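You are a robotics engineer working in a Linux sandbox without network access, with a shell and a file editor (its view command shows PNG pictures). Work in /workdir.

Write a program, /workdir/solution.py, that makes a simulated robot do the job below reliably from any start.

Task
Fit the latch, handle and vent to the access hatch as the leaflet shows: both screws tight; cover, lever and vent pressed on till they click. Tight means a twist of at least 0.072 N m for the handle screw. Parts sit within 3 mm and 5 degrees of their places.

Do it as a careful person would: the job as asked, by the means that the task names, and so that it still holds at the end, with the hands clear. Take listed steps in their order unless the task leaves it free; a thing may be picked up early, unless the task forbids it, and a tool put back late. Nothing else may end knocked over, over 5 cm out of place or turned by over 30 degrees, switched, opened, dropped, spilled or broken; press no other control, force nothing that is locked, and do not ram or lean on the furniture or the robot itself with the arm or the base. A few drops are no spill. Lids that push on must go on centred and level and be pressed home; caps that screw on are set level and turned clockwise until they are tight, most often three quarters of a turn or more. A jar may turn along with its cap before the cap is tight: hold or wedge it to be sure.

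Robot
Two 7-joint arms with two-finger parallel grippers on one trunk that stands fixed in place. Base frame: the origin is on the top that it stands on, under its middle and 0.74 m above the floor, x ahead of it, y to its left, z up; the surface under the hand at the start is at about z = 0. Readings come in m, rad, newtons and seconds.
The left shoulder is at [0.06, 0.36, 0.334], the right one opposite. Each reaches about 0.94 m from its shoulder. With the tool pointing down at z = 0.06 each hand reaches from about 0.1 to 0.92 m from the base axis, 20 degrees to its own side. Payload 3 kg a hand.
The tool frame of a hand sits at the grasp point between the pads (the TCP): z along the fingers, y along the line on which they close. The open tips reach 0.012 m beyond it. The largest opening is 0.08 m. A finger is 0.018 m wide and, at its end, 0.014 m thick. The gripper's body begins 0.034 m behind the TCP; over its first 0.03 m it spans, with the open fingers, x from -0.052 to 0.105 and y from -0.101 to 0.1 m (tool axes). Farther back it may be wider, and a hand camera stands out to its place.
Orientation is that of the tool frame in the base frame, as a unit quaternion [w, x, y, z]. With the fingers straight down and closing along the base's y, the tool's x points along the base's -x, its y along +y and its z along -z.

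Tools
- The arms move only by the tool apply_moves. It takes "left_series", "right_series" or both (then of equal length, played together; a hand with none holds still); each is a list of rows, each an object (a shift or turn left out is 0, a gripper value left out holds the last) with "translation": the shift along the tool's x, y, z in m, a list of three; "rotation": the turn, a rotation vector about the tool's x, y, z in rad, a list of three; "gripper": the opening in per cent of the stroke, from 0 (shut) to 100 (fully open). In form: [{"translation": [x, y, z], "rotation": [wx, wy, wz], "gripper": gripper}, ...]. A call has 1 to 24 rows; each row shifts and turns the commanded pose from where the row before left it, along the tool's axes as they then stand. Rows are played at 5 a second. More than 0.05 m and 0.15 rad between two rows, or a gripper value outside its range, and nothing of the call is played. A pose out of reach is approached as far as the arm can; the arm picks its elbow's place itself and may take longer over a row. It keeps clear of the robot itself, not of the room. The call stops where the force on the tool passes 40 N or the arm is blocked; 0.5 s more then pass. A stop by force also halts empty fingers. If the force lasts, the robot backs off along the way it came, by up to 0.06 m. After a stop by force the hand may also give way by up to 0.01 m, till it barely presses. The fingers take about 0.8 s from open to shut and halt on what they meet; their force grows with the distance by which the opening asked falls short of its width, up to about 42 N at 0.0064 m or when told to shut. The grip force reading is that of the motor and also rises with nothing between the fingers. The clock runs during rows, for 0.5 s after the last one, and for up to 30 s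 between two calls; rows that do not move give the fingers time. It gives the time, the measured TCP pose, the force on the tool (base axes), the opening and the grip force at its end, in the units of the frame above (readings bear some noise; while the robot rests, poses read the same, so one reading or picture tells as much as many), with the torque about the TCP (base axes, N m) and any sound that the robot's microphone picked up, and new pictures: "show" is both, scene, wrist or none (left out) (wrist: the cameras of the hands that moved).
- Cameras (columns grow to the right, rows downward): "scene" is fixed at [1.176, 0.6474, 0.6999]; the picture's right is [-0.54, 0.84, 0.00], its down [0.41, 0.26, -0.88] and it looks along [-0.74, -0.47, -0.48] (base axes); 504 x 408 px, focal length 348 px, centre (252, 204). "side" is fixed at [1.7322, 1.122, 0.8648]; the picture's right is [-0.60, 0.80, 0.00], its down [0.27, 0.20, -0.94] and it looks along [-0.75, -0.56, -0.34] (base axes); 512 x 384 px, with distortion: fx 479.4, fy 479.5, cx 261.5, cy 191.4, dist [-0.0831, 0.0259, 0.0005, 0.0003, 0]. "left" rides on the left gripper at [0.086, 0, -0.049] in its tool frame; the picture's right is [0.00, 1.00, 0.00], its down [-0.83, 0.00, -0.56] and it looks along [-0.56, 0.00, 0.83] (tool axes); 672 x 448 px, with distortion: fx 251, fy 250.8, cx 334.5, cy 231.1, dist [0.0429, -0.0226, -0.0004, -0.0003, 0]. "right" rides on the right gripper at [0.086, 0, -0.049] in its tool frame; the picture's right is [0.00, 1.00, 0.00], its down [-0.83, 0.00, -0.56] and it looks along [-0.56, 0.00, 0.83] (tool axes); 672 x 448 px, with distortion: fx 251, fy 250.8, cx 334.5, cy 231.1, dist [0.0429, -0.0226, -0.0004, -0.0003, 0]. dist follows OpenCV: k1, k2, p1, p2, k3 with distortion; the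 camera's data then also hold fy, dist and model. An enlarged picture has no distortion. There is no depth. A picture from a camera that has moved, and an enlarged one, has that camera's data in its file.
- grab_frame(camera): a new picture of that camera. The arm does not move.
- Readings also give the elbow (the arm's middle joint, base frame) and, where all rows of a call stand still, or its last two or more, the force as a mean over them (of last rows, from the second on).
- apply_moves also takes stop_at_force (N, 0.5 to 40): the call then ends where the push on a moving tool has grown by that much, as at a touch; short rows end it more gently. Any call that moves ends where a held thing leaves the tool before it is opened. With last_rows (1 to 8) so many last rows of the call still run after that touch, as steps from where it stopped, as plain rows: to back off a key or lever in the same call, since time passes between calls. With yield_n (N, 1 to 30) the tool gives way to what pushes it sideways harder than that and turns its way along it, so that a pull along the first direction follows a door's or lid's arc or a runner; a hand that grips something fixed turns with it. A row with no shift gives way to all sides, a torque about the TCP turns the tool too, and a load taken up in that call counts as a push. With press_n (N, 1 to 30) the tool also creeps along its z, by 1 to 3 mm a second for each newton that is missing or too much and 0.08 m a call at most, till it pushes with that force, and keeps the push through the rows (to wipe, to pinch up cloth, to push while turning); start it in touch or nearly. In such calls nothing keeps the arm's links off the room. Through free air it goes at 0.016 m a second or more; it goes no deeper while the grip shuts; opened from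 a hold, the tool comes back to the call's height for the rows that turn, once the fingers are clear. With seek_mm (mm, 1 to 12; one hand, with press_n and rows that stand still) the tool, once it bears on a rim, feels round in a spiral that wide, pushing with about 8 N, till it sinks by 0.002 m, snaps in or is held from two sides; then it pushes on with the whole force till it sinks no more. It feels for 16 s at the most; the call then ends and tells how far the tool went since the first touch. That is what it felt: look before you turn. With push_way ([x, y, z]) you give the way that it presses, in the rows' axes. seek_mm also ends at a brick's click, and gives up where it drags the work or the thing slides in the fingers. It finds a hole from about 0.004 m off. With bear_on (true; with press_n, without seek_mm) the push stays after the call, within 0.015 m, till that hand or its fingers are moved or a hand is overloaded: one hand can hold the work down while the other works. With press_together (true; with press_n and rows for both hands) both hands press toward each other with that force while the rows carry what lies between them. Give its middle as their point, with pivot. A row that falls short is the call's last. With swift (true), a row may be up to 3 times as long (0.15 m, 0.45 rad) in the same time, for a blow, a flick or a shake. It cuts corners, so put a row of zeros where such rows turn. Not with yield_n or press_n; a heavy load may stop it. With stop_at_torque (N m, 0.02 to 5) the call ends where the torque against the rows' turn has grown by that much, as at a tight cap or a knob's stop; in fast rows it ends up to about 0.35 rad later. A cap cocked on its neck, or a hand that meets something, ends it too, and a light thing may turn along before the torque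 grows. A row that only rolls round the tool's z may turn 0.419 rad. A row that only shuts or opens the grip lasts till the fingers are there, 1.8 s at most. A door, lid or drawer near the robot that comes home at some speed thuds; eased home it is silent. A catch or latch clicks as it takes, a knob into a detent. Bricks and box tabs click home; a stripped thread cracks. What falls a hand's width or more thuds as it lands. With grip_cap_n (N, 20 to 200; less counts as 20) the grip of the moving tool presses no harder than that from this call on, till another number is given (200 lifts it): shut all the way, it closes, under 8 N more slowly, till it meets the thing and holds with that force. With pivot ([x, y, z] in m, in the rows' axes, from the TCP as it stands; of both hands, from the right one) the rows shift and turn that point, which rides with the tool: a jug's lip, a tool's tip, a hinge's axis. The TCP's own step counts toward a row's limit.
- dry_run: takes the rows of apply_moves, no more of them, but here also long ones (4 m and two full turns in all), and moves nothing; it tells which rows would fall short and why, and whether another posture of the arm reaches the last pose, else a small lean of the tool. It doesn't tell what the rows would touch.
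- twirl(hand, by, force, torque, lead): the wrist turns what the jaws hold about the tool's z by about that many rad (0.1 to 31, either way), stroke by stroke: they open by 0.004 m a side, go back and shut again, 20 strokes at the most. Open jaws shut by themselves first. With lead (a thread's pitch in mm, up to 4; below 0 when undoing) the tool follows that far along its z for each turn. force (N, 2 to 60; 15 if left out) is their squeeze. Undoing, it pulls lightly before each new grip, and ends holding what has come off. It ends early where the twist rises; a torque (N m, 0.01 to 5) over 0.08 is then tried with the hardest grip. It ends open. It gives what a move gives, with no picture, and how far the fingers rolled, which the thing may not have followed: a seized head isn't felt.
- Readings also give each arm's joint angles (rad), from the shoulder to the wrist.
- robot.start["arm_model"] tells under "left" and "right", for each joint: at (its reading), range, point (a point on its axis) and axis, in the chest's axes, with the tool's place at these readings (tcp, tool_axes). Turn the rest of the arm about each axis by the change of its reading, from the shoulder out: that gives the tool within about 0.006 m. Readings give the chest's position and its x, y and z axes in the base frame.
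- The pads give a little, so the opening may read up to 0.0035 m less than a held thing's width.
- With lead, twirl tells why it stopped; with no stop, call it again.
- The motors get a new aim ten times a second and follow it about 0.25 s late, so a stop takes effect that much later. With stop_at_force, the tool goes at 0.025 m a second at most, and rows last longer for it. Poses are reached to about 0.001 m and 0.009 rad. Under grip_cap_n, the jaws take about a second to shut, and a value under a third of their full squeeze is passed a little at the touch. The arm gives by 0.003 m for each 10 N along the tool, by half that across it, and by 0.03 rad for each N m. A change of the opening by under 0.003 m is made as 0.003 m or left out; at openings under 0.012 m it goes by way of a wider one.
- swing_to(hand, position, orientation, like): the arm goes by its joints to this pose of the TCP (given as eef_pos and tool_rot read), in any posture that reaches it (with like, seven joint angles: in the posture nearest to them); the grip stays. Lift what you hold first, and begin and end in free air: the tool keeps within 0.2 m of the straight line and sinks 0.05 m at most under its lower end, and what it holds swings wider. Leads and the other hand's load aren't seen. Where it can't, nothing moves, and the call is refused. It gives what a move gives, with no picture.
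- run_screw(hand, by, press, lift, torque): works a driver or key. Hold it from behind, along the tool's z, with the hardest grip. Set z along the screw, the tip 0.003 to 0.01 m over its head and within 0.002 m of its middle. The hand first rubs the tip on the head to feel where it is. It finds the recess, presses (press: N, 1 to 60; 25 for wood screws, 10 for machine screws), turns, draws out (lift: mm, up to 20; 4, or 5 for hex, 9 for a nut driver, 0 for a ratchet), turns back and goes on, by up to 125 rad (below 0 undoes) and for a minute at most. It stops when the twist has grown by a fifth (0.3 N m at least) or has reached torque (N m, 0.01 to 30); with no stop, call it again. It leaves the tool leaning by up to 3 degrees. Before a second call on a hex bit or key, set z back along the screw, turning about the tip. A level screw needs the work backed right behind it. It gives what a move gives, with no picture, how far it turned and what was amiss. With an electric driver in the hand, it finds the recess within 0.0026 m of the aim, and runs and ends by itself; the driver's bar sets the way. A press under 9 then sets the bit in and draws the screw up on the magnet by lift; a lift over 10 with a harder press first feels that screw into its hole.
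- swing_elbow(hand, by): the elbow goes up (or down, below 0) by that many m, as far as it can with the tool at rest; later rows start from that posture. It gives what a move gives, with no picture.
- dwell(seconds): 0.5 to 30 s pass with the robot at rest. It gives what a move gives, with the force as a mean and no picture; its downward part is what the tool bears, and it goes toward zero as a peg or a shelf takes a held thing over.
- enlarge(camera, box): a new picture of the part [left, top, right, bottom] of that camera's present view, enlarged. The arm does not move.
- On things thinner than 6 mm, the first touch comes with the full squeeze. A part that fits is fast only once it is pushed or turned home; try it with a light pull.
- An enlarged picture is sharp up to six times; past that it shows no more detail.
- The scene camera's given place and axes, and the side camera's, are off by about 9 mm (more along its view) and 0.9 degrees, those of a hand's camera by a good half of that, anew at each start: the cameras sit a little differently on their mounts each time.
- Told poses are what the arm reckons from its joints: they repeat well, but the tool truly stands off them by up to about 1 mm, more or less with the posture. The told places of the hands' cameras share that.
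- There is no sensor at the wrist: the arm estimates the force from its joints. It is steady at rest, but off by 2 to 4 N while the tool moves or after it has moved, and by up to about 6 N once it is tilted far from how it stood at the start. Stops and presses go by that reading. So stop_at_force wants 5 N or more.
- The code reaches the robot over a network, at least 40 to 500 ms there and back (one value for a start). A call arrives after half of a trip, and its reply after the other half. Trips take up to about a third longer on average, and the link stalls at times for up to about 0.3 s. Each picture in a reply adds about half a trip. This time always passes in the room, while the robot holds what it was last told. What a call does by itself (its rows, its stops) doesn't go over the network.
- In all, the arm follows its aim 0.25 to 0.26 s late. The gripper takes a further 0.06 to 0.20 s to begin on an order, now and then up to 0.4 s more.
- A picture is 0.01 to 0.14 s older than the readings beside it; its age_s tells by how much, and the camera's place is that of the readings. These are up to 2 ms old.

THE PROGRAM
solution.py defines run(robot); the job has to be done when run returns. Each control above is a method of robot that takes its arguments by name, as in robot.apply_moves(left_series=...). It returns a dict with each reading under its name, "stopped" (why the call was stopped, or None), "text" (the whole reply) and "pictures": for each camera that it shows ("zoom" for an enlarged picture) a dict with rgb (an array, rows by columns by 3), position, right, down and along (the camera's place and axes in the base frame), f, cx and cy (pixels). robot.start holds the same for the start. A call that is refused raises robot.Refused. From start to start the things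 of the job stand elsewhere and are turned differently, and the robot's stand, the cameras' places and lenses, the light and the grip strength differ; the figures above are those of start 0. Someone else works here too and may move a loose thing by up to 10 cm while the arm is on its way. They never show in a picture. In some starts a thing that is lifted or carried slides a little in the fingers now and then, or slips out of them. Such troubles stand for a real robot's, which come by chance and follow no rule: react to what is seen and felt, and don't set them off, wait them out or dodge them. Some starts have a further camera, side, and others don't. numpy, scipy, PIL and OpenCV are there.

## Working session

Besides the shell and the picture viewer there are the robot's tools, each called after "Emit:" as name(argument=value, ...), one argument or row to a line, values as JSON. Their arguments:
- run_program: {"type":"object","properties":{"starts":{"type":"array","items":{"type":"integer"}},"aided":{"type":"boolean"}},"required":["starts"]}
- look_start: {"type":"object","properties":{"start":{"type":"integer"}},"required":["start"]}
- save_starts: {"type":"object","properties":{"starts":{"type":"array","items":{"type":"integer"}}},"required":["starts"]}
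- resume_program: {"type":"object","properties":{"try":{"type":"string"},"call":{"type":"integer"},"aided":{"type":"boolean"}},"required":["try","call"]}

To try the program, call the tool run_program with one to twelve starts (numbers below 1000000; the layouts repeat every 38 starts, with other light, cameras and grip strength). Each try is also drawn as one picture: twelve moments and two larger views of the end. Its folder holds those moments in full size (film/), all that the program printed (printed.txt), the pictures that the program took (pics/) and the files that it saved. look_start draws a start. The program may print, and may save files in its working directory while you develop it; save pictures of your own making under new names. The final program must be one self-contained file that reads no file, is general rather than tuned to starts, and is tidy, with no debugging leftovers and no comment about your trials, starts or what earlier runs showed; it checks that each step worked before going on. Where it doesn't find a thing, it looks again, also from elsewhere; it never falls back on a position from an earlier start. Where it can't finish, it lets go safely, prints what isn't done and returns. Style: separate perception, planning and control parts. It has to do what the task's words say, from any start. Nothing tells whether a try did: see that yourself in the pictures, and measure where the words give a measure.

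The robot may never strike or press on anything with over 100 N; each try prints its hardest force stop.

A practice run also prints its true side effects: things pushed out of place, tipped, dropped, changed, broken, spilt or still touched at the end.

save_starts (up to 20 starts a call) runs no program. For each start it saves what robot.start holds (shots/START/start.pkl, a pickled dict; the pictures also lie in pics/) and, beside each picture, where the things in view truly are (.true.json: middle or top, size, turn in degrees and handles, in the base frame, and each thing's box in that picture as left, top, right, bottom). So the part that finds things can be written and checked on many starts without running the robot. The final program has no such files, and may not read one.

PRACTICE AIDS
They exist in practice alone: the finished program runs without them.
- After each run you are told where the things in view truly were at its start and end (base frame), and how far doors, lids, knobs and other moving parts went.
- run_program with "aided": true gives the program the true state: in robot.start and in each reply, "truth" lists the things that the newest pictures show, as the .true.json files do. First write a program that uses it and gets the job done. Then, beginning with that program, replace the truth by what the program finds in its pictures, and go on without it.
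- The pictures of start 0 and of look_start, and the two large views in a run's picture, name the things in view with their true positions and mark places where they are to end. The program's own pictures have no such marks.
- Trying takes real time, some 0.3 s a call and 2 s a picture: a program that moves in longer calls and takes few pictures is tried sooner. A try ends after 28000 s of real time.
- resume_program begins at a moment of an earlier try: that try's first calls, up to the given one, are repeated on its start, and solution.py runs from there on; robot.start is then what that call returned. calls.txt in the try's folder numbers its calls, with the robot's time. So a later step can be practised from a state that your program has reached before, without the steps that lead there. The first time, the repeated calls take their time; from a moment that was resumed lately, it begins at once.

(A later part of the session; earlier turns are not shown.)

```bash
cd /workdir; cat src/i_handling.py src/h_sight.py
```

```text
# ======================================================================================
# Control: taking, putting down and making room
# ======================================================================================

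class Handling:
    """Moves things about with one hand."""

    FIRM, GENTLE = 200, 25

    def __init__(self, hand):
        self.hand, self.sight, self.world = hand, Sight(hand), hand.world
        self.held = None

    def take(self, thing, reach):
        """Takes a thing and measures how it is held. Till it is gripped, the reach counts as one to avoid."""
        hand, kind, planned = self.hand, thing.kind, thing.pose
        if not hand.open_wide(reach.out[-1]):
            hand.set_opening(reach.opening)
        self.world.mishaps.append(reach.tool)
        hand.go(*reach.out[::-1], reach.tool, *reach.over, without=[thing])
        if not self.sight.glance(thing, GLANCE_SPREAD):
            raise Trouble(f"the {thing.name} is not where it was")
        correction = thing.pose @ inverse(planned)
        way_in = [correction @ pose for pose in (*reach.out[::-1], reach.tool)]
        hand.set_opening(reach.opening)
        if hand.feel_along(*way_in[1:]) > 2 * MM:
            hand.glide(*way_in[-2::-1])
            raise Trouble(f"the fingers met something on their way to the {thing.name}")
        hand.grip(self.GENTLE if kind in (COVER, VENT) else self.FIRM)
        if hand.opening < max(0.5 * grasps_of(kind).widths[reach.grasp] - 3 * MM, 1 * MM):
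            hand.set_opening(reach.opening)
            hand.glide(*way_in[-2::-1])
            raise Trouble(f"the fingers missed the {thing.name}")
        self.world.mishaps.pop()
        unturned = inverse(hand.pose) @ thing.pose
        unturned[1, 3] -= apply(unturned, place_of(inverse(reach.held)))[1]
        thing.taken_from, thing.pose = thing.pose, None
        thing.sightings = thing.vain_searches = 0
        self.held, hand.load = thing, (kind, reach.held)
        tool = way_in[-1]
        if kind is LEVER and is_on_spindle(self.world, thing.taken_from):
            # Askew, the lever would take the spindle along.
            tool = flat(*place_of(thing.taken_from), yaw_of(thing.taken_from)) @ inverse(reach.held)
            hand.glide(tool, step=4 * MM)
        hand.glide(*(moved(tool, place_of(pose) - place_of(reach.tool)) for pose in reach.over), step=8 * MM)
        self.sight.measure_load(thing, holds_after_nudge(hand, unturned) if reach.is_nudged else ())

    def let_go(self, opening, way_out):
        """Opens the fingers and leaves by a way that is given as seen from the tool."""
        hand, thing, tool = self.hand, self.held, self.hand.aim
        thing.pose = hand.pose @ hand.load[1]
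        self.held = hand.load = None
        hand.set_opening(opening)
        hand.glide(*(tool @ pose for pose in way_out), step=8 * MM)

    def put_down(self, places, anyhow=False):
        """Leaves the held part at the best of the places, or wherever it first touches there. Tells if it did."""
        hand, part = self.hand, self.held
        for _ in range(3):
            reaches = plan_putting(hand, part, places)
            if not reaches:
                break
            reach, held = reaches[0], hand.load[1]
            hand.go(*reach.over[::-1], reach.tool, *reach.out, without=[part])
            if not anyhow:
                self.sight.measure_load(part)
                if has_shifted(part.kind, held, hand.load[1], 2.5 * MM):
                    continue
            hand.glide(reach.over[0])
            if hand.feel_along(reach.tool) < 4 * MM or anyhow:
                self.let_go(reach.opening, [inverse(reach.tool) @ pose for pose in reach.out])
                return True
            hand.glide(*reach.over)
            places = [place for place in places if np.linalg.norm(place[1][:2, 3] - (reach.tool @ held)[:2, 3]) > 0.03]
        return False

    def empty_hand(self):
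        """Gets rid of the held part, even if it is not known just how it sits in the fingers."""
        hand, part = self.hand, self.held
        places = [(0, pose) for pose in stopovers(self.world, part)]
        places += [(1 + rank, pose) for rank, pose in parking_places(self.world, part, [])]
        with contextlib.suppress(Trouble):
            if (self.put_down(places, True)
                    or self.put_down([(cost, as_held(hand, pose)) for cost, pose in places], True)):
                return
        if not self.note_drop():
            hand.feel_along(frame((*hand.aim[:2, 3], 0), hand.aim[:3, :3]))
            self.let_go(min(hand.opening + 6 * MM, hand.FULL_OPENING), [inverse(hand.aim) @ moved(hand.aim, EZ * 0.06)])

    def put_away(self):
        """Lifts the hand into free air, without any part in it."""
        self.note_drop()
        self.hand.get_clear()
        if self.held in self.world.parts:
            self.empty_hand()
            self.hand.get_clear()

    def rest(self):
        """Takes the arm out of the other one's way, with the elbow up. It keeps the driver if it holds it."""
        self.put_away()
        space = self.hand.space()
        pose = space.lifted(plan_rest(self.hand))
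        postures, costs = space.postures(pose)
        self.hand.go_to_any((0, [pose], postures[i]) for i in np.argsort(costs + np.abs(postures[:, 2]))[::8])

    def note_drop(self):
        """Tells whether the held thing has left the fingers, and if so, notes where to look for it."""
        hand, thing = self.hand, self.held
        if thing is None or hand.load is not None:
            return False
        self.held, thing.last_place = None, place_of(hand.pose)
        likely = [thing.taken_from] + ([self.world.hatch.pose @ thing.seat.home] if thing.seat else [])
        near = [pose for pose in likely if np.linalg.norm((place_of(pose) - thing.last_place)[:2]) < 0.03]
        thing.pose = near[0] if near else None
        return True

    def park(self, part, keep_out):
        """Moves a loose part out of the way, if it can be reached, and tells whether it could."""
        self.sight.locate(part)
        places = list(parking_places(self.world, part, keep_out))
        reach = plan_fetch(self.hand, part, lambda: places)
        if reach:
            self.take(part, reach)
            if not self.put_down(places):
                self.empty_hand()
        return bool(reach)

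    def drag_hatch(self, goal):
        """Slides the hatch over the bench by one of its walls, in as many strokes as that takes."""
        hand, world, lift = self.hand, self.world, EZ * 45 * MM
        for stroke in range(5):
            distance, angle = difference(world.hatch.pose, goal)
            if distance + 0.12 * angle < (8 + 3 * stroke) * MM:
                return
            planned = world.hatch.pose
            drag = plan_drag(hand, hatch_path(planned, goal))
            if not drag and stroke:
                return
            if not drag:
                raise Trouble("the hatch could not be slid to where it is needed")
            tools, opening, posture = drag
            hand.set_opening(opening)
            hand.go(moved(tools[0], lift), posture=posture)
            around = level_points(frame((*tools[0][:2, 3], 0)), (-0.065, 0.065), (-0.065, 0.065), HATCH_TOP)
            self.sight.refit_hatch([hand.zoom(around)], place_of(tools[0]))
            grasp = inverse(planned) @ tools[0]
            if hand.feel_along(world.hatch.pose @ grasp) < 2 * MM:
                hand.grip(self.FIRM)
                hand.glide(*tools[1:], step=5 * MM)
                world.move_hatch(flat(*(hand.pose @ inverse(grasp))[:2, 3], 0, yaw_of(hand.pose @ inverse(grasp))))
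                hand.set_opening(opening)
            hand.glide(moved(hand.pose, lift), step=8 * MM)
            self.sight.locate_hatch()

    def move_hatch(self, wishes=()):
        for path, in_the_way, keep_out in itertools.islice(plan_hatch_move(self.hand, wishes), 4):
            if all(self.park(part, keep_out) for part in in_the_way):
                return self.drag_hatch(path[-1])
        raise Cramped("there is no room to move the hatch")

    def make_way(self, part, at_seat):
        """Moves what keeps the hand from a part, or from its seat."""
        hand, world = self.hand, self.world
        others = [other for other in world.loose() if other is not part]
        if at_seat:
            accesses, movable = [seat_accesses(hand, part, others)[0][1]], others
        elif part in world.riders():
            accesses, movable = sources(hand, part, others), others
        else:
            accesses, movable = sources(hand, part, [world.hatch, *world.riders(), *others]), [world.hatch, *others]
        rooms = [swept_by(reach, part.kind) for reach in some_reaches(accesses)]
        options = [(room, blockers_of(room, movable)) for room in rooms]
        for room, blockers in sorted(options, key=lambda option: len(option[1]) + 2 * (world.hatch in option[1]))[:4]:
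            if blockers == [world.hatch]:
                return self.move_hatch([room for room, blockers in options if blockers == [world.hatch]])
            if blockers and all(self.park(other, room) for other in blockers if other is not world.hatch):
                return
        raise Cramped(f"the hand can't get at the {part.name}" + "'s seat" * at_seat)

    def fetch(self, part):
        """Gets the part into the hand in a way that lets it go to its seat, and gives the reach there."""
        hand, world = self.hand, self.world
        for _ in range(9):
            if self.held is None:
                if not leaves_seats_free(world, world.hatch.pose[None]).all():
                    self.move_hatch()
                self.sight.locate(part)
            seat = Choice(seat_accesses(hand, part))
            stops = functools.cache(functools.partial(rank_stopovers, hand, part, seat))
            if self.held is None:
                is_open = bool(best_transfer(seat))
                reach = is_open and plan_fetch(hand, part, stops, seat)
                if not reach:
                    self.make_way(part, at_seat=not is_open)
                    continue
                self.take(part, reach)
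            delivery = plan_delivery(hand, part)
            if delivery:
                return delivery
            if not self.put_down(stops()):
                self.empty_hand()
        raise Cramped(f"the {part.name} could not be got into the right grip")


# ======================================================================================
# Control: looking
# ======================================================================================

def look_for_bench(hands):
    """Raises both hands, looks across the bench from there, and gives its rough pose."""
    for hand in hands:
        hand.glide(frame((*hand.pose[:2, 3], 0.46), hand.pose[:3, :3]), step=45 * MM)
    found = [(0.0, None)]
    for aside in (0, 25 * DEG, -25 * DEG, 55 * DEG, -55 * DEG):
        for hand in hands:
            place = place_of(plan_rest(hand))
            yaw = math.atan2(-place[1], 0.5 - place[0]) - aside * np.sign(place[1])
            hand.go(frame(place, downward(yaw, 5 * DEG)))
            picture = hand.wide_picture()
            found += [find_bench(picture, near) for _, near in sorted(yellow_places(picture), key=lambda b: -b[0])[:3]]
        score, bench = max(found, key=lambda item: item[0])
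        if aside and score > 0.14:
            return bench
    raise Trouble("the bench with the driver was not found")


def level_points(pose, xs, ys, z):
    return apply(pose, [(x, y, z) for x in xs for y in ys])


def lie_over(pose, x, y, places):
    return is_inside(False, np.array([x, y, 1]), apply(inverse(pose), places))


class Sight:
    """Moves the camera of a hand about and keeps the world up to date with what it shows."""

    PATCH = np.array([[-0.2, -0.11], [0.59, 0.31]])
    TILES = ((-0.06, 0.18), (0.19, 0.18), (0.44, 0.18), (0.44, -0.01), (0.19, -0.01), (-0.06, -0.01))
    # The merit of a fit that is believed where a thing is expected, and of one that ends a search.
    SURE, PLAIN = 0.55, 0.7

    def __init__(self, hand):
        self.hand, self.world = hand, hand.world
        self.is_calibrated = False

    def views(self, points, distance, slant, count=1, earlier=(), without=(), margin=12 * MM, azimuth=None):
        """Pictures of the points from so many sides."""
        pictures = []
        self.hand.open_wide()
        for _ in range(count):
            eyes = [place_of(picture.pose) for picture in (*earlier, *pictures)]
            self.hand.go_to_any(plan_views(self.hand, points, distance, slant, eyes, azimuth, without))
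            pictures.append(self.hand.zoom(points, margin))
        return pictures

    def match(self, thing, pictures, poses, pose_spread, reach, restarts=0, pivot=None):
        shape = PLATE_IN_RECESS if thing.kind is PLATE and thing.fitted else thing.kind.shape
        return best_fit(pictures, shape, poses, pose_spread, reach, self.world.solids([thing]), restarts, pivot)

    # The whole bench

    def tile_view(self, x, y, earlier):
        """A picture of one tile of the bench. A later one makes a point of what the earlier ones missed."""
        points = level_points(self.world.bench, x + np.linspace(-0.125, 0.125, 9), y + np.linspace(-0.095, 0.095, 7),
                              4 * MM)
        fixed = self.world.solids(self.world.parts)
        points = points[Solids(fixed + SURROUNDINGS.placed(self.world.bench)).distances(points).min(-1) > 0]
        if len(points) < 4:
            return []
        missed = [points[hidden(points, place_of(picture.pose), fixed)] for picture in earlier]
        try:
            return self.views(np.vstack([points] + 3 * missed), 0.33, (20 if earlier else 12) * DEG, 1, earlier)
        except Unreachable:
            return []

    def scan(self, earlier=None):
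        """One more picture of each tile, added to its earlier ones."""
        return [before + self.tile_view(*tile, before) for tile, before in zip(self.TILES, earlier or [[]] * 6)]

    def survey(self):
        """Finds the hatch, the error of the camera's mount, the exact place of the holders, and the parts."""
        world, spindle = self.world, next(part for part in self.world.parts if part.kind is SPINDLE)
        tiles = self.scan()
        world.hatch.pose = find_hatch(sum(tiles, []), world.bench, self.PATCH, world.shapes()).pose
        tiles = self.scan(tiles)
        far = sum(tiles, [])
        self.calibrate(far)
        world.bench = refine_bench(far, world.bench, [(HATCH.shape, world.hatch.pose)]).pose
        world.driver.pose, spindle.pose = world.bench @ DRIVER_IN_HOLDER, world.bench @ SPINDLE_IN_HOLDER
        world.is_surveyed = True
        self.list_parts(far)

    def list_parts(self, pictures):
        """Finds the parts whose places are not known, the plainest first."""
        order = (VENT, COVER, PLATE, LATCH, CASSETTE, LEVER, SPINDLE, SCREW)
        for part in sorted((part for part in self.world.parts if part.pose is None), key=lambda p: order.index(p.kind)):
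            fits = self.candidates(part, pictures, self.PATCH, False)
            part.pose = fits[0].pose if fits and fits[0].merit > 0.4 else None

    def review(self):
        """Looks over the whole bench again, for things that are no longer where they were."""
        pictures = sum(self.scan(self.scan()), [])
        for part in self.world.loose():
            fit = self.match(part, pictures, [part.pose], LYING_SPREAD, 3 * MM)
            if fit.score < 0.35 and part.kind is not SPINDLE:
                part.pose = None
        self.list_parts(pictures)

    # The hatch

    def hatch_views(self, count):
        top = level_points(self.world.hatch.pose, (-0.125, 0.125), (-0.095, 0.095), HATCH_TOP)
        return self.views(top, 0.3 if self.hand.load is None else 0.2, 20 * DEG, count, margin=0.06)

    def calibrate(self, far=()):
        """Finds the error of the camera's mount, by the hatch as it is seen from afar and from close by."""
        world, pose = self.world, self.world.hatch.pose
        riders = [solid for part in world.riders() for solid in part.kind.shape.placed(part.pose)]
        detail = (level_points(pose @ VENT_AXIS, (-0.03, 0.065), (-0.075, 0.03), HATCH_TOP) if riders
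                  else level_points(pose @ SPINDLE_AXIS, (-0.035, 0.035), (-0.035, 0.057), HATCH_TOP))
        fit = fit_mount(far or self.hatch_views(5), self.views(detail, 0.16, 35 * DEG, 3),
                        self.hand.mount, pose, riders)
        if fit.score < 0.6:
            raise Trouble("the hatch was not found")
        world.move_hatch(fit.pose)
        self.is_calibrated = True

    def locate_hatch(self):
        """Checks the hatch's pose from above, and searches for it where it has gone."""
        world, hatch, pictures = self.world, self.world.hatch, self.hatch_views(2)
        fit = self.match(hatch, pictures, [hatch.pose], spread(4, 4, 0, 0, 0, 2), 6 * MM, 8)
        for attempt in range(3):
            if fit.score > 0.75:
                break
            pictures += sum(self.scan(), []) if attempt else []
            pose = find_hatch(pictures, world.bench, self.PATCH, world.shapes([hatch, *world.parts])).pose
            blockers = world.solids([hatch, *world.parts]) + [
                solid for part in world.riders()
                for solid in part.kind.shape.placed(pose @ inverse(hatch.pose) @ part.pose)]
            fit = best_fit(pictures, HATCH.shape, [pose, hatch.pose], spread(4, 4, 0, 0, 0, 2), 6 * MM, blockers, 6)
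        if fit.score < 0.55:
            raise Trouble("the hatch was not found")
        world.move_hatch(fit.pose)

    def refit_hatch(self, pictures, near, anchor=None):
        """Corrects the hatch's pose by what close pictures show around a place, of it or of a part on it."""
        hatch = self.world.hatch
        anchor = anchor or hatch
        fit = self.match(anchor, pictures, [anchor.pose], spread(1.5, 1.5, 0, 0, 0, 0.3), 3 * MM, 6, frame(near))
        if fit.count > 20:
            if fit.score < 0.5:
                raise Trouble(f"the {anchor.name} is not where it was")
            self.world.move_hatch(fit.pose @ inverse(anchor.pose) @ hatch.pose)

    # Loose parts

    def candidates(self, part, pictures, patch, thorough):
        world = self.world
        solids = Solids(world.solids([part]))

        def is_free(height):
            return lambda places: solids.distances(places + (height + 4 * MM) * EZ).min(-1) > 3 * MM

        def on_hatch(places):
            return lie_over(world.hatch.pose, 0.125, 0.095, places) & is_free(HATCH_TOP)(places)

        def by_plate(places):
            return lie_over(world.hatch.pose @ SPINDLE_AXIS, 0.042, 0.042, places)

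        levels = [(0.0, (lambda places: np.ones(len(places), bool)) if part.kind is LEVER else is_free(0.0), True)]
        if part.taken_from is not None:
            levels.append((HATCH_TOP, on_hatch, True))
            levels += [(HATCH_TOP, on_hatch, False), (HATCH_TOP, by_plate, False)] * (part.kind is SCREW)
        return search_part(part.kind, pictures, world.bench, patch, world.shapes([part]), levels, thorough)

    def confirm(self, part, pose):
        """Looks closely at a place where the part may be, and gives the best fit there."""
        kind, part.pose = part.kind, pose
        is_standing = kind is SPINDLE and abs(pose[2, 2]) > 0.9
        look = functools.partial(self.views, apply(pose, kind.corners), 0.14 + kind.radius, 28 * DEG, 2, without=[part])
        pictures = look()
        rests = [] if kind is LEVER or is_standing else resting_like(kind, pose)
        rests = [rest for rest in rests if has_room(self.world, part, rest)]
        fits = [self.match(part, pictures, rests, LYING_SPREAD, 4 * MM, 3)] if rests else []
        if kind is LEVER and is_on_spindle(self.world, pose):
            drooping = drooping_like(self.world, pose)
            fits = [self.match(part, pictures, [drooping], DROOPING_SPREAD, 3 * MM, 4, drooping)]
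            fits[0].merit += 0.1
            if fits[0].merit < self.PLAIN:
                # It may hang askew, and only more pictures tell how.
                pictures, pose, fits = pictures + look(pictures), fits[0].pose, []
        if not fits or fits[0].merit < self.PLAIN:
            fits.append(self.match(part, pictures, [pose], STANDING_SPREAD if is_standing else 0.6 * PROPPED_SPREAD,
                                   4 * MM, 8))
            fits[-1].merit -= 0.08 * bool(rests)
        part.pose = None
        for fit in fits if kind is SCREW else ():
            # Half hidden, a screw would fit the edge of almost anything.
            fit.merit *= min(1.0, 0.2 + fit.share)
        return max(fits, key=lambda fit: fit.merit)

    def search(self, part, pictures, patch):
        """Looks closely at the likeliest places that pictures of a patch show, and gives the fits there."""
        def promise(fit):
            middle = apply(fit.pose, part.kind.middle)
            return fit.merit - 0.15 * sum(np.linalg.norm(middle - place) < 12 * MM for place in part.searched)

        tried = []
        for thorough in (False, True):
            for fit in sorted(self.candidates(part, pictures, patch, thorough), key=promise)[:-4:-1]:
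                if fit.merit > 0.35 and all(has_shifted(part.kind, fit.pose, pose, 6 * MM) for pose in tried):
                    tried.append(fit.pose)
                    part.searched.append(apply(fit.pose, part.kind.middle))
                    with contextlib.suppress(Unreachable):
                        yield self.confirm(part, fit.pose)
                    part.pose = None

    def locate(self, part):
        """Finds a part: where it was, else around there, else anywhere on the bench.

        A screw that has been seen again and again without being got hold of may be a mere mark.
        After searches in vain, a fainter likeness is worth a try.
        """
        sure, best = self.SURE + 0.03 * (part.kind is SCREW) - 0.03 * min(part.vain_searches, 4), None
        part.sightings += 1
        if part.pose is not None:
            part.last_place = part.middle if part.last_place is None else part.last_place
            best = self.confirm(part, part.pose)
        elif part.taken_from is not None:
            with contextlib.suppress(Unreachable):
                best = self.confirm(part, part.taken_from)
            best, part.pose = best if best and best.merit > self.PLAIN else None, None
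        if best is None or best.merit < (self.PLAIN if part.kind is SCREW and part.sightings > 2 else sure):
            for pictures, patch in self.ever_wider(part.last_place, best and best.pictures):
                for fit in self.search(part, pictures, patch):
                    best = fit if best is None or fit.merit > best.merit else best
                    if best.merit > self.PLAIN:
                        break
                if best is not None and best.merit > (sure if patch is self.PATCH else self.PLAIN):
                    break
            else:
                part.vain_searches += 1
                raise Trouble(f"the {part.name} was not found")
        part.pose, part.last_place = best.pose, None

    def ever_wider(self, place, close_ups):
        """Pictures and the patches that they show: around the place if there is one, then of the whole bench."""
        def around(reach):
            middle = apply(inverse(self.world.bench), place)[:2]
            return np.clip([middle - reach, middle + reach], *self.PATCH)

        if close_ups:
            yield close_ups, around(0.05)
        if place is not None:
            points = level_points(self.world.bench, *np.linspace(*around(0.13), 6).T, 0.02)
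            yield self.views(points, 0.3, 18 * DEG, 3), around(0.13)
        for _ in range(2):
            self.locate_hatch()
            yield sum(self.scan(self.scan()), []), self.PATCH

    def glance(self, thing, pose_spread, least=0.45):
        """Corrects a thing's pose by one picture from where the hand is. Tells False if it is seen to be gone."""
        picture = self.hand.zoom(apply(thing.pose, thing.kind.corners), 8 * MM)
        fit = self.match(thing, [picture], [thing.pose], pose_spread, 3 * MM, 2)
        if abs(fit.state[2]) > 1.5 * MM:
            fit = self.match(thing, [picture], [thing.pose], pose_spread * (3, 3, 1, 1, 1, 1), 3 * MM, 2)
        if fit.share > 0.3 and fit.score > least:
            thing.pose = fit.pose
        return fit.share <= 0.3 or fit.score > least

    # What the hand holds

    def measure_load(self, thing, guesses=()):
        """Measures how a thing sits between the fingers."""
        hand, (kind, held) = self.hand, self.hand.load
        shown = [kind.corners] + [LEVER_NECK] * bool(kind is LEVER and holds_neck(inverse(held)))
        pictures = [hand.zoom(apply(hand.pose @ held, points), 10 * MM, is_of_load=True) for points in shown]
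        poses = [hand.pose @ guess for guess in (held, *guesses)]
        if kind is SCREW:
            fit = fit_held_screw(pictures[0], poses, hand.pose[:3, 1], self.world.solids())
        else:
            doubt = NUDGED_SPREAD if guesses else HELD_SPREAD[kind]
            fit = self.match(thing, pictures, poses, doubt, 2.5 * MM, 4, hand.pose)
            sunk = self.match(thing, pictures, [moved(fit.pose, -EZ * depth * MM) for depth in range(3, 20, 3)],
                              HELD_SPREAD[kind] * (1, 1, 2, 1, 2, 1), 2.5 * MM, 2, hand.pose)
            fit = sunk if sunk.score > fit.score + 0.035 else fit
            if fit.score < 0.7:
                slid = self.match(thing, pictures, poses, SLID_SPREAD, 6 * MM, 24, hand.pose)
                fit = slid if slid.score > fit.score + 0.1 else fit
        if fit.score < 0.4:
            raise Trouble(f"the {thing.name} does not sit in the fingers as it should")
        hand.load = kind, inverse(hand.pose) @ fit.pose

    # What has been fitted

    def inspect(self, part):
        """Looks at a part that was left at its seat. Gives its pose there, or None if it is not there."""
        world, kind = self.world, part.kind
        guess = world.hatch.pose @ part.seat.home if part.pose is None else part.pose
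        home = seated_like(world, part, guess)
        points = apply(home, kind.corners)
        points = points[points[:, 2] > 0.05] if kind is not LATCH else points[kind.corners[:, 1] > 0.05]
        azimuths = [yaw_of(home) + turned * DEG for turned in (60, 120)] if kind is LATCH else [None, None]
        tall = [] if kind is not SCREW else [other for other in world.parts if other.kind is SPINDLE]
        ignored = [thing for thing in (world.hatch, *world.riders())[kind is LATCH:] if thing not in tall]
        pictures = []
        for azimuth in azimuths:
            pictures += self.views(points, 0.13 + kind.radius, (45 if kind is LATCH else 32) * DEG, 1, pictures,
                                   ignored, 25 * MM, azimuth)
        before, part.pose = part.pose, home
        try:
            self.refit_hatch(pictures, points.mean(0), world.hatch if kind is COVER else anchor_of(world, part))
        finally:
            home, part.pose = part.pose, before
        blockers = world.solids([part, world.hatch] if kind is CASSETTE else [part])
        fits = fits_at_seat(kind, pictures, home, guess, blockers)
        # What seems to lie deeper than home is the empty seat, which all parts but the lever resemble.
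        fits = [fit for fit in fits if kind is LEVER or misfit(world, part, fit.pose)[1] > -2.2 * MM]
        return max(fits, key=lambda fit: fit.merit).pose if fits else None
```

```bash
cd /workdir; cat runs/051_start433/printed.txt; ls runs/051_start433; grep -n -i "force\|stop" runs/051_start433/calls.txt | head -40; wc -l runs/051_start433/calls.txt; head -5 runs/051_start433/calls.txt
```

```text
Trouble while trying to fit the rose plate: the fingers met something on their way to the rose plate.
Trouble while trying to fit the second screw: the rose plate is not where it was.
Trouble while trying to fit the second screw: the screw slipped out of the fingers.
Trouble while trying to fit the second screw: the screw slipped out of the fingers.
Trouble while trying to fit the second screw: the screw slipped out of the fingers.
Trouble while trying to fit the second screw: the rose plate is not where it was.
Trouble while trying to fit the second screw: the rose plate is not where it was.
Trouble while trying to fit the second screw: the rose plate is not where it was.
Trouble while trying to fit the second screw: the rose plate is not where it was.
Trouble while trying to fit the second screw: the second screw does not go into its seat.
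Trouble while trying to fit the second screw: the rose plate is not where it was.
Trouble while trying to fit the second screw: the second screw does not go into its seat.
Trouble while trying to fit the second screw: the second screw does not go into its seat.
Trouble while trying to fit the second screw: the second screw does not go into its seat.
Trouble while trying to fit the second screw: the second screw does not go into its seat.
Not done: fit the second screw, tighten the screws, fit the rose cover, fit the lever, fit the vent.
calls.txt
film
film.png
pics
printed.txt
solution.py
1484 runs/051_start433/calls.txt
1 1.5 s apply_moves
2 3.1 s apply_moves
3 5.4 s swing_to
4 5.7 s grab_frame
5 9.8 s swing_to
```

View /workdir/runs/051_start433/film.png

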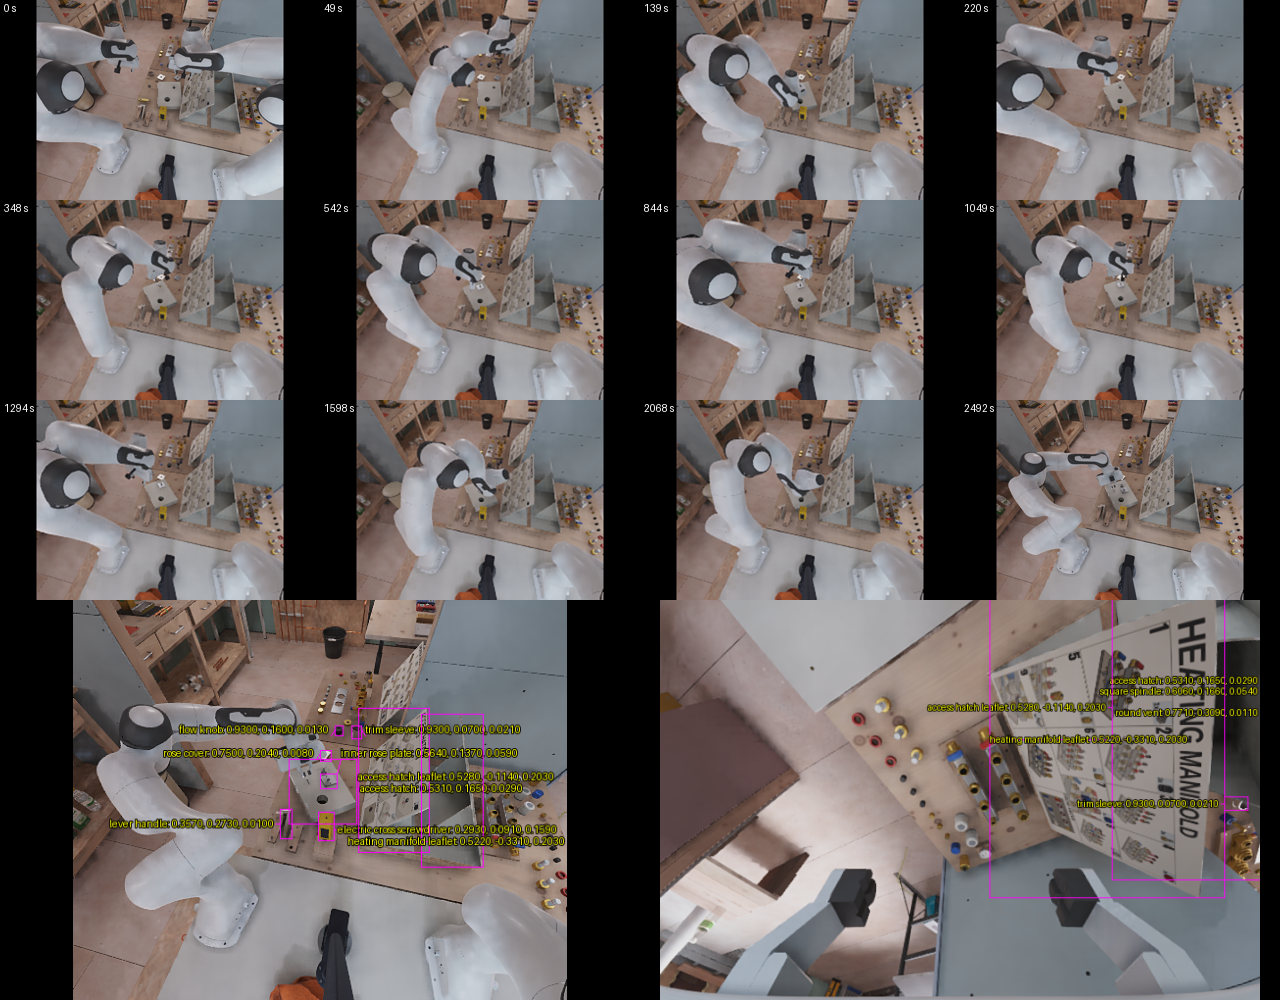

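```bash
cd /workdir; cat src/f_moves.py
```

```text
# ======================================================================================
# Planning: getting a part from where it lies to its seat
# ======================================================================================

# How far above its place a part may be let go where the fingertips would touch first.
RAISES = (0, 1 * MM, 2.5 * MM)
# A screw is led as deep into its hole as the fingertips allow, since it may tip over as it drops.
SCREW_RAISES = (-3.5 * MM, -2 * MM, -1 * MM, *RAISES, 4.5 * MM)


def nudges(kind, is_last_resort):
    """The nudges that the part will follow, the smallest first."""
    most = {SCREW: 60 if is_last_resort else 45, LEVER: 15}.get(kind, 0 if kind.is_round else 30)
    shifts = [0] if kind is SPINDLE else [0, -12 * MM, 12 * MM, -24 * MM, 24 * MM]
    pairs = itertools.product(np.arange(-most, most + 1, 15) * DEG, shifts)
    return sorted(pairs, key=lambda nudge: abs(nudge[0]) + 25 * abs(nudge[1]))


def sources(hand, part, without=()):
    """The accesses to a loose part that leave room for the hand, the plainest first."""
    for nudge in nudges(part.kind, hand.world.cramps > 3):
        for play in (8 * MM,) if any(nudge) else (8 * MM, 4 * MM):
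            access = Access(hand, part.kind, part.pose, play, [part, *without], nudge=nudge)
            if access.usable.any():
                yield access


def holds_after_nudge(hand, unturned):
    """How a nudged part may sit in the fingers: more or less turned into line, and slid along them."""
    (kind, held), along = hand.load, unit(np.cross(hand.pose[2, :3], EY))
    holds = [moved(blend(held, unturned, share), along * slid * MM)
             for share in (0, 0.5, 1) for slid in (0, -6, 6, -12, 12)]
    pads = Solids(hand_shape(hand.opening + 3 * MM).solids[:4])
    return list(itertools.compress(holds, pads.gaps(Solids(kind.shape.solids), holds).min(1) > -1.5 * MM))


def release_pose(world, part):
    return world.hatch.pose @ moved(part.seat.home, part.seat.short)


def seated_like(world, part, pose):
    """The pose of the part at its seat that is most like the given one."""
    return min((world.hatch.pose @ part.seat.home @ copy for copy in part.kind.symmetries),
               key=lambda home: difference(home, pose)[1])


def misfit(world, part, pose):
    """How far a part at that pose is beside its way into the seat, how far short of home, and by what angle."""
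    home, way = seated_like(world, part, pose), world.hatch.pose[:3, :3] @ unit(part.seat.way)
    offset = apply(pose, part.kind.middle) - apply(home, part.kind.middle)
    angle = angle_between(pose[:3, 2], home[:3, 2]) if part.kind.is_round else difference(pose, home)[1]
    return np.linalg.norm(np.cross(offset, way)), -offset @ way, angle


def may_be_at_seat(world, part):
    if part.pose is None:
        seat = place_of(world.hatch.pose @ part.seat.home)
        return part.last_place is None or np.linalg.norm((part.last_place - seat)[:2]) < 0.06
    aside, out, angle = misfit(world, part, part.pose)
    return aside < 6 * MM and -6 * MM < out < 0.04 and angle < 20 * DEG


def is_on_spindle(world, pose):
    aside = (place_of(pose) - place_of(world.hatch.pose @ SPINDLE_AXIS))[:2]
    return np.linalg.norm(aside) < 8 * MM and pose[2, 2] > 0.9


def drooping_like(world, pose):
    """The pose near the given one in which the lever rests on the spindle before it is pressed on."""
    quarters = round(yaw_of(inverse(world.hatch.pose) @ pose) / (90 * DEG))
    return world.hatch.pose @ SPINDLE_AXIS @ flat(0, 0, 71 * MM, quarters * 90 * DEG) @ turn(EY, 6 * DEG)


def has_room(world, part, pose):
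    """Whether the part can be at that pose without being inside another thing."""
    return Solids(world.solids([part])).gaps(Solids(part.kind.shape.solids), [pose]).min() > -3 * MM


def has_shifted(kind, before, after, tolerance):
    return np.linalg.norm(apply(before, kind.corners) - apply(after, kind.corners), axis=1).max() > tolerance


def anchor_of(world, part):
    """The thing that shows best where the part's seat is."""
    kind = {SCREW: PLATE, COVER: PLATE, LEVER: COVER}.get(part.kind)
    return next((other for other in world.parts if other.kind is kind), world.hatch)


def can_lead(hand, kind, grasps):
    """With which grasps a part can be led into its seat. For the camera, a screw must point past its own head."""
    if kind is not SCREW:
        return grasps.widths > 5 * MM
    cosines = unit(grasps.poses[:, :3] @ hand.TOLD_MOUNT[:, 3])[:, 2]
    return (cosines < math.cos(13 * DEG)) & (cosines > math.cos(65 * DEG)) & (grasps.widths < 15 * MM)


def holds_neck(poses):
    """Whether tools at these poses in the lever's frame hold it by the neck from above, and so can press it on."""
    return (np.hypot(poses[..., 0, 3], poses[..., 1, 3]) < 9 * MM) & (poses[..., 2, 2] < -math.cos(25 * DEG))


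def seat_accesses(hand, part, without=(), grasps=None, raised=0.0):
    """The accesses to a part's seat, with their costs. The lever can also wait there for a better grip."""
    grasps, world = grasps or grasps_of(part.kind), hand.world
    pose, way = moved(release_pose(world, part), EZ * raised), world.hatch.pose[:3, :3] @ part.seat.way
    options = [(0, 0, can_lead(hand, part.kind, grasps))]
    if part.kind is LEVER:
        waiting = [(4, 0, ~holds_neck(grasps.poses))] + [(7, yaw, True) for yaw in (90, 180, 270)]
        is_waiting = part.pose is not None and is_on_spindle(world, part.pose)
        options = [(0, 0, holds_neck(grasps.poses))] + [(cost + 10 * is_waiting, *rest) for cost, *rest in waiting]
    return [(cost, Access(hand, part.kind, pose @ turn(EZ, yaw * DEG), 5 * MM, [part, *without], way, grasps, wanted))
            for cost, yaw, wanted in options]


def plan_delivery(hand, part):
    """The reach by which the part that the hand holds gets to its seat."""
    for raised in SCREW_RAISES if part.kind is SCREW else RAISES:
        transfer = best_transfer(Choice(seat_accesses(hand, part, (), Grasps.in_use(hand), raised)))
        if transfer:
            return transfer[1]
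    return None


def still_serves(hand, part, reach, tool):
    """Whether a reach to a part's seat can be used with the tool at another pose, as the part is held by now."""
    distance, angle = difference(inverse(reach.held), inverse(hand.load[1]))
    return distance < 5 * MM and angle < 10 * DEG and hand.space(reach.opening, [part]).hand_gaps([tool])[0] > -1 * MM


def plan_leaving(hand, part, pose, way=-0.03 * EZ):
    """The cost and the reach by which the part that the hand holds gets to a pose."""
    for raised in RAISES:
        access = Access(hand, part.kind, moved(pose, EZ * raised), 5 * MM, [part], way, Grasps.in_use(hand))
        transfer = best_transfer(access)
        if transfer:
            return transfer[0] + 400 * raised, transfer[1]
    return None


def stopovers(world, part):
    """Poses in which the part can wait on the hatch's top, clear of its holes and of what is on it."""
    kind, others = part.kind, Solids(world.solids([part, world.hatch]))
    own = Solids(kind.shape.solids)
    spots = ((-40, -42), (45, 50), (-62, -48), (65, 52)) if kind.radius < 0.05 else ((-25, -45), (30, 45), (0, 0))
    for (x, y), up, step in itertools.product(spots, kind.ups, range(1 if kind in (VENT, CASSETTE) else 12)):
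        yaw = 150 * DEG * step
        pose = world.hatch.pose @ kind.lying(up, x * MM, y * MM, yaw, HATCH_TOP + 0.5 * MM)
        corners = apply(inverse(world.hatch.pose) @ pose, kind.corners)[:, :2]
        if np.all(np.abs(corners) < (0.135, 0.105)) and others.gaps(own, [pose]).min() > 8 * MM:
            yield pose


def parking_places(world, part, keep_out):
    """Poses on the bench, with room around them and away from the solids that are to be kept clear."""
    kind = part.kind
    grid = apply(world.bench, [(x, y, 0) for x in np.arange(-0.08, 0.55, 0.015) for y in np.arange(-0.06, 0.25, 0.015)])
    low = Solids(world.solids([part]) + keep_out).distances(grid + 10 * MM * EZ).min(1) - kind.radius
    high = Solids(world.solids([part]) + keep_out).distances(grid + 70 * MM * EZ).min(1) - kind.radius
    room = np.min([low, 0.6 * high, 0.02 - 1.5 * (world.overhang(grid) + kind.radius)], 0)
    up = max(kind.ups, key=lambda up: up @ (part.pose[2, :3] if part.pose is not None else EZ))
    for rank in range(5):
        best = np.argmax(room)
        if room[best] > 3 * MM:
            for step in range(1 if kind in (VENT, CASSETTE) else 8):
                yield rank, kind.lying(up, *grid[best, :2], yaw_of(world.bench) + 135 * DEG * step, 0.5 * MM)
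        room[np.linalg.norm(grid - grid[best], axis=1) < 0.04] = -1


def as_held(hand, pose):
    """The pose in which the held part is when the fingers come straight down at the place of another pose."""
    kind, held = hand.load
    tool = frame((0, 0, Grasps.TIP), downward(yaw_of(pose)))
    lowest = min(apply(tool @ held, kind.corners)[:, 2].min(), 0)
    offset = apply(pose, kind.middle) - apply(tool @ held, kind.middle)
    return moved(tool @ held, (*offset[:2], apply(pose, kind.corners)[:, 2].min() + 1 * MM - lowest))


def rank_stopovers(hand, part, seat):
    """The stopovers with the cost of getting on from there.

    Those from which the part can go straight to its seat come first, then those that lie most like them.
    """
    onward = [Access(hand, part.kind, moved(pose, -EZ * 0.7 * MM), 8 * MM, [part], wanted=seat.usable)
              for pose in stopovers(hand.world, part)]
    good = []
    for access in sorted(onward, key=lambda access: np.min(seat.grasps.costs + access.priors + seat.priors))[:16]:
        transfer = best_transfer(access, seat, patience=8)
        good += [(transfer[0], access.pose)] if transfer else []
    ups = [pose[2, :3] for _, pose in good] or [EZ]
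    rest = [(20 + 10 * min(angle_between(access.pose[2, :3], up) for up in ups), access.pose) for access in onward]
    return [(cost, moved(pose, EZ * 0.7 * MM))
            for cost, pose in sorted(good + rest, key=lambda place: round(place[0], 1))]


def plan_putting(hand, part, places, source=None):
    """The reaches at the source (if the part is not held yet) and at the best of the places (cost, pose)."""
    best, found = (np.inf,), 0
    for cost, pose in places:
        if cost + 1 > best[0] or found >= 4:
            break
        if source is None:
            transfer = plan_leaving(hand, part, pose)
        else:
            transfer = best_transfer(source, Access(hand, part.kind, pose, 5 * MM, [part], wanted=source.usable),
                                     patience=8)
        if transfer:
            best, found = min(best, (cost + transfer[0], *transfer[1:]), key=lambda option: option[0]), found + 1
    return best[1:]


def plan_fetch(hand, part, places, seat=None):
    """The reach by which to take a part so that it can go to its seat, or else to one of places().

    The more often the work has been cramped, the larger are the nudges that it considers.
    """
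    for source in itertools.islice(sources(hand, part), 6 + 12 * hand.world.cramps):
        direct = seat and best_transfer(source, seat)
        if direct:
            return direct[1]
        reaches = best_transfer(source) and plan_putting(hand, part, places(), source)
        if reaches:
            return reaches[0]
    return None


def some_reaches(accesses, count=40):
    """Reaches with the hand turned in many different ways."""
    found = []
    for access in itertools.islice(accesses, 8):
        costs = access.costs + access.grasps.costs[access.grasp]
        while costs.min() < np.inf and len(found) < count:
            row = np.argmin(costs)
            found += filter(None, [access.reach(row)])
            costs[np.einsum("nij,ij->n", access.tools[:, :3, :3], access.tools[row, :3, :3]) > 2.97] = np.inf
    return found


def swept_by(reach, kind):
    """The solids of hand and part along a reach."""
    hand = hand_shape(reach.opening)
    return ([solid for pose in (reach.tool, *reach.out) for solid in hand.placed(pose)]
            + [solid for pose in (reach.tool, *reach.over) for solid in kind.shape.placed(pose @ reach.held)])


def blockers_of(solids, things):
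    """The things that are in the way of the solids."""
    return [thing for thing in things
            if Solids(solids).gaps(Solids(thing.kind.shape.solids), [thing.pose]).min() < 2.5 * MM]


# ======================================================================================
# Planning: moving the hatch
# ======================================================================================

def hatch_solids(world):
    """The hatch with all that is in or on it, in its own frame."""
    riders = [solid for part in world.riders()
              for solid in part.kind.shape.placed(inverse(world.hatch.pose) @ part.pose)]
    return HATCH.shape.solids + riders


def leaves_seats_free(world, hatches):
    """For which of the hatch's poses the hand has room at all the seats that are still empty."""
    room, free = Solids(SURROUNDINGS.placed(world.bench) + world.solids([world.hatch, *world.parts])), True
    for part in (part for part in world.parts if not part.fitted and part.kind in (LATCH, COVER, VENT)):
        if part.kind is LATCH:
            tools = [frame((-0.062, 0.17, 0.035), downward(yaw)) for yaw in (90 * DEG, -90 * DEG)]
        else:
            tools = [frame((*part.seat.home[:2, 3], 0.065), downward(yaw * DEG)) for yaw in (0, 90, 180, 270)]
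        gaps = [room.gaps(hand_solids(30 if part.kind is LATCH else 70), hatches @ tool, 0.02, 0.0).min(1)
                for tool in tools]
        free &= np.sum(np.array(gaps) > 8 * MM, 0) >= (2 if part.kind is COVER else 1)
    return free


def hatch_path(start, goal):
    distance, angle = difference(start, goal)
    count = max(2, math.ceil(distance / 0.02 + angle / (10 * DEG)))
    return np.array([blend(start, goal, share) for share in np.linspace(0, 1, count + 1)])


def plan_drag(hand, path, without=()):
    """How the hand can drag the hatch furthest along the path: its poses, its opening and the posture."""
    world, best = hand.world, None
    for (point, yaw, opening), flip in itertools.product(HATCH_WALLS, (0, math.pi)):
        space = Space(world, hand.arm, opening, None, [world.hatch, *world.riders(), *without])
        grasp = frame(point, downward(yaw + flip))
        tools = path @ grasp
        lift = EZ * 45 * MM
        riders = hatch_solids(world)[len(HATCH.shape.solids):]
        if riders and Solids(riders).gaps(space.hand, [grasp]).min() < 3 * MM:
            continue
        free = np.minimum(space.hand_gaps(tools), space.hand_gaps([moved(tool, lift) for tool in tools])) > 5 * MM
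        count = len(tools) if free.all() else int(np.argmin(free))
        while count > 1:
            posture, cost = space.best_posture(hand.joints, moved(tools[0], lift), *tools[:count],
                                               moved(tools[count - 1], lift))
            if posture is not None:
                best = min(best or (np.inf,), (cost + 400 * point[2] - 10 * count, tools[:count], opening, posture),
                           key=lambda option: option[0])
                break
            count -= 1 + count // 5
    return best and best[1:]


def plan_hatch_move(hand, wishes=()):
    """A path for the hatch to where its seats are free and it keeps out of one of the wishes (lists of solids).

    Also gives the loose parts that have to go first, and the solids that they have to stay away from.
    """
    world, start = hand.world, hand.world.hatch.pose
    own, movable = Solids(hatch_solids(world)), [world.hatch, *world.parts]
    fixed = Solids(SURROUNDINGS.placed(world.bench)[1:] + world.solids(movable))
    steps = np.arange(-9, 10) * 15 * MM
    moves = np.array(list(itertools.product(steps, steps, np.arange(-11, 12) * 15 * DEG)))
    goals = np.array([flat(*(start[:3, 3] + (x, y, 0)), yaw_of(start) + yaw) for x, y, yaw in moves])
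    costs = np.hypot(moves[:, 0], moves[:, 1]) + 0.1 * np.abs(moves[:, 2])
    corners = apply(inverse(world.bench),
                    np.einsum("nij,cj->nci", goals[:, :3, :3], HATCH.corners[:8]) + goals[:, None, :3, 3])
    keep = np.nonzero(np.all(corners[..., :2] < world.BENCH_TOP[1], (1, 2)) & (costs > 0))[0]
    keep = keep[fixed.gaps(Solids(HATCH.shape.solids[:1]), goals[keep], 0.01).min(1) > 4 * MM]
    keep = keep[leaves_seats_free(world, goals[keep])]
    if wishes:
        keep = keep[np.any([Solids(wish).gaps(own, goals[keep], 0.01, 0.0).min(1) > 8 * MM for wish in wishes], 0)]
    loose, options = [part for part in world.loose() if part not in world.riders()], []
    for index in keep[np.argsort(costs[keep])][:300]:
        path = hatch_path(start, goals[index])
        gaps = fixed.gaps(own, path, 0.01).min(1)
        if gaps.min() > min(gaps[0] - 1 * MM, 3 * MM):
            in_the_way = []
            for part in loose:
                gaps = Solids(part.kind.shape.placed(part.pose)).gaps(own, path, 0.01).min(1)
                in_the_way += [part] * bool(gaps.min() < min(gaps[0] - 1 * MM, 6 * MM))
            options.append((costs[index] + 0.07 * len(in_the_way), path, in_the_way))
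    for _, path, in_the_way in sorted(options, key=lambda option: option[0])[:40]:
        done = 1
        while done < len(path) and (drag := plan_drag(hand, path[done - 1:], in_the_way)):
            done += len(drag[0]) - 1
        if done == len(path):
            yield path, in_the_way, [solid for pose in path for solid in HATCH.shape.placed(pose)[:1]]
```

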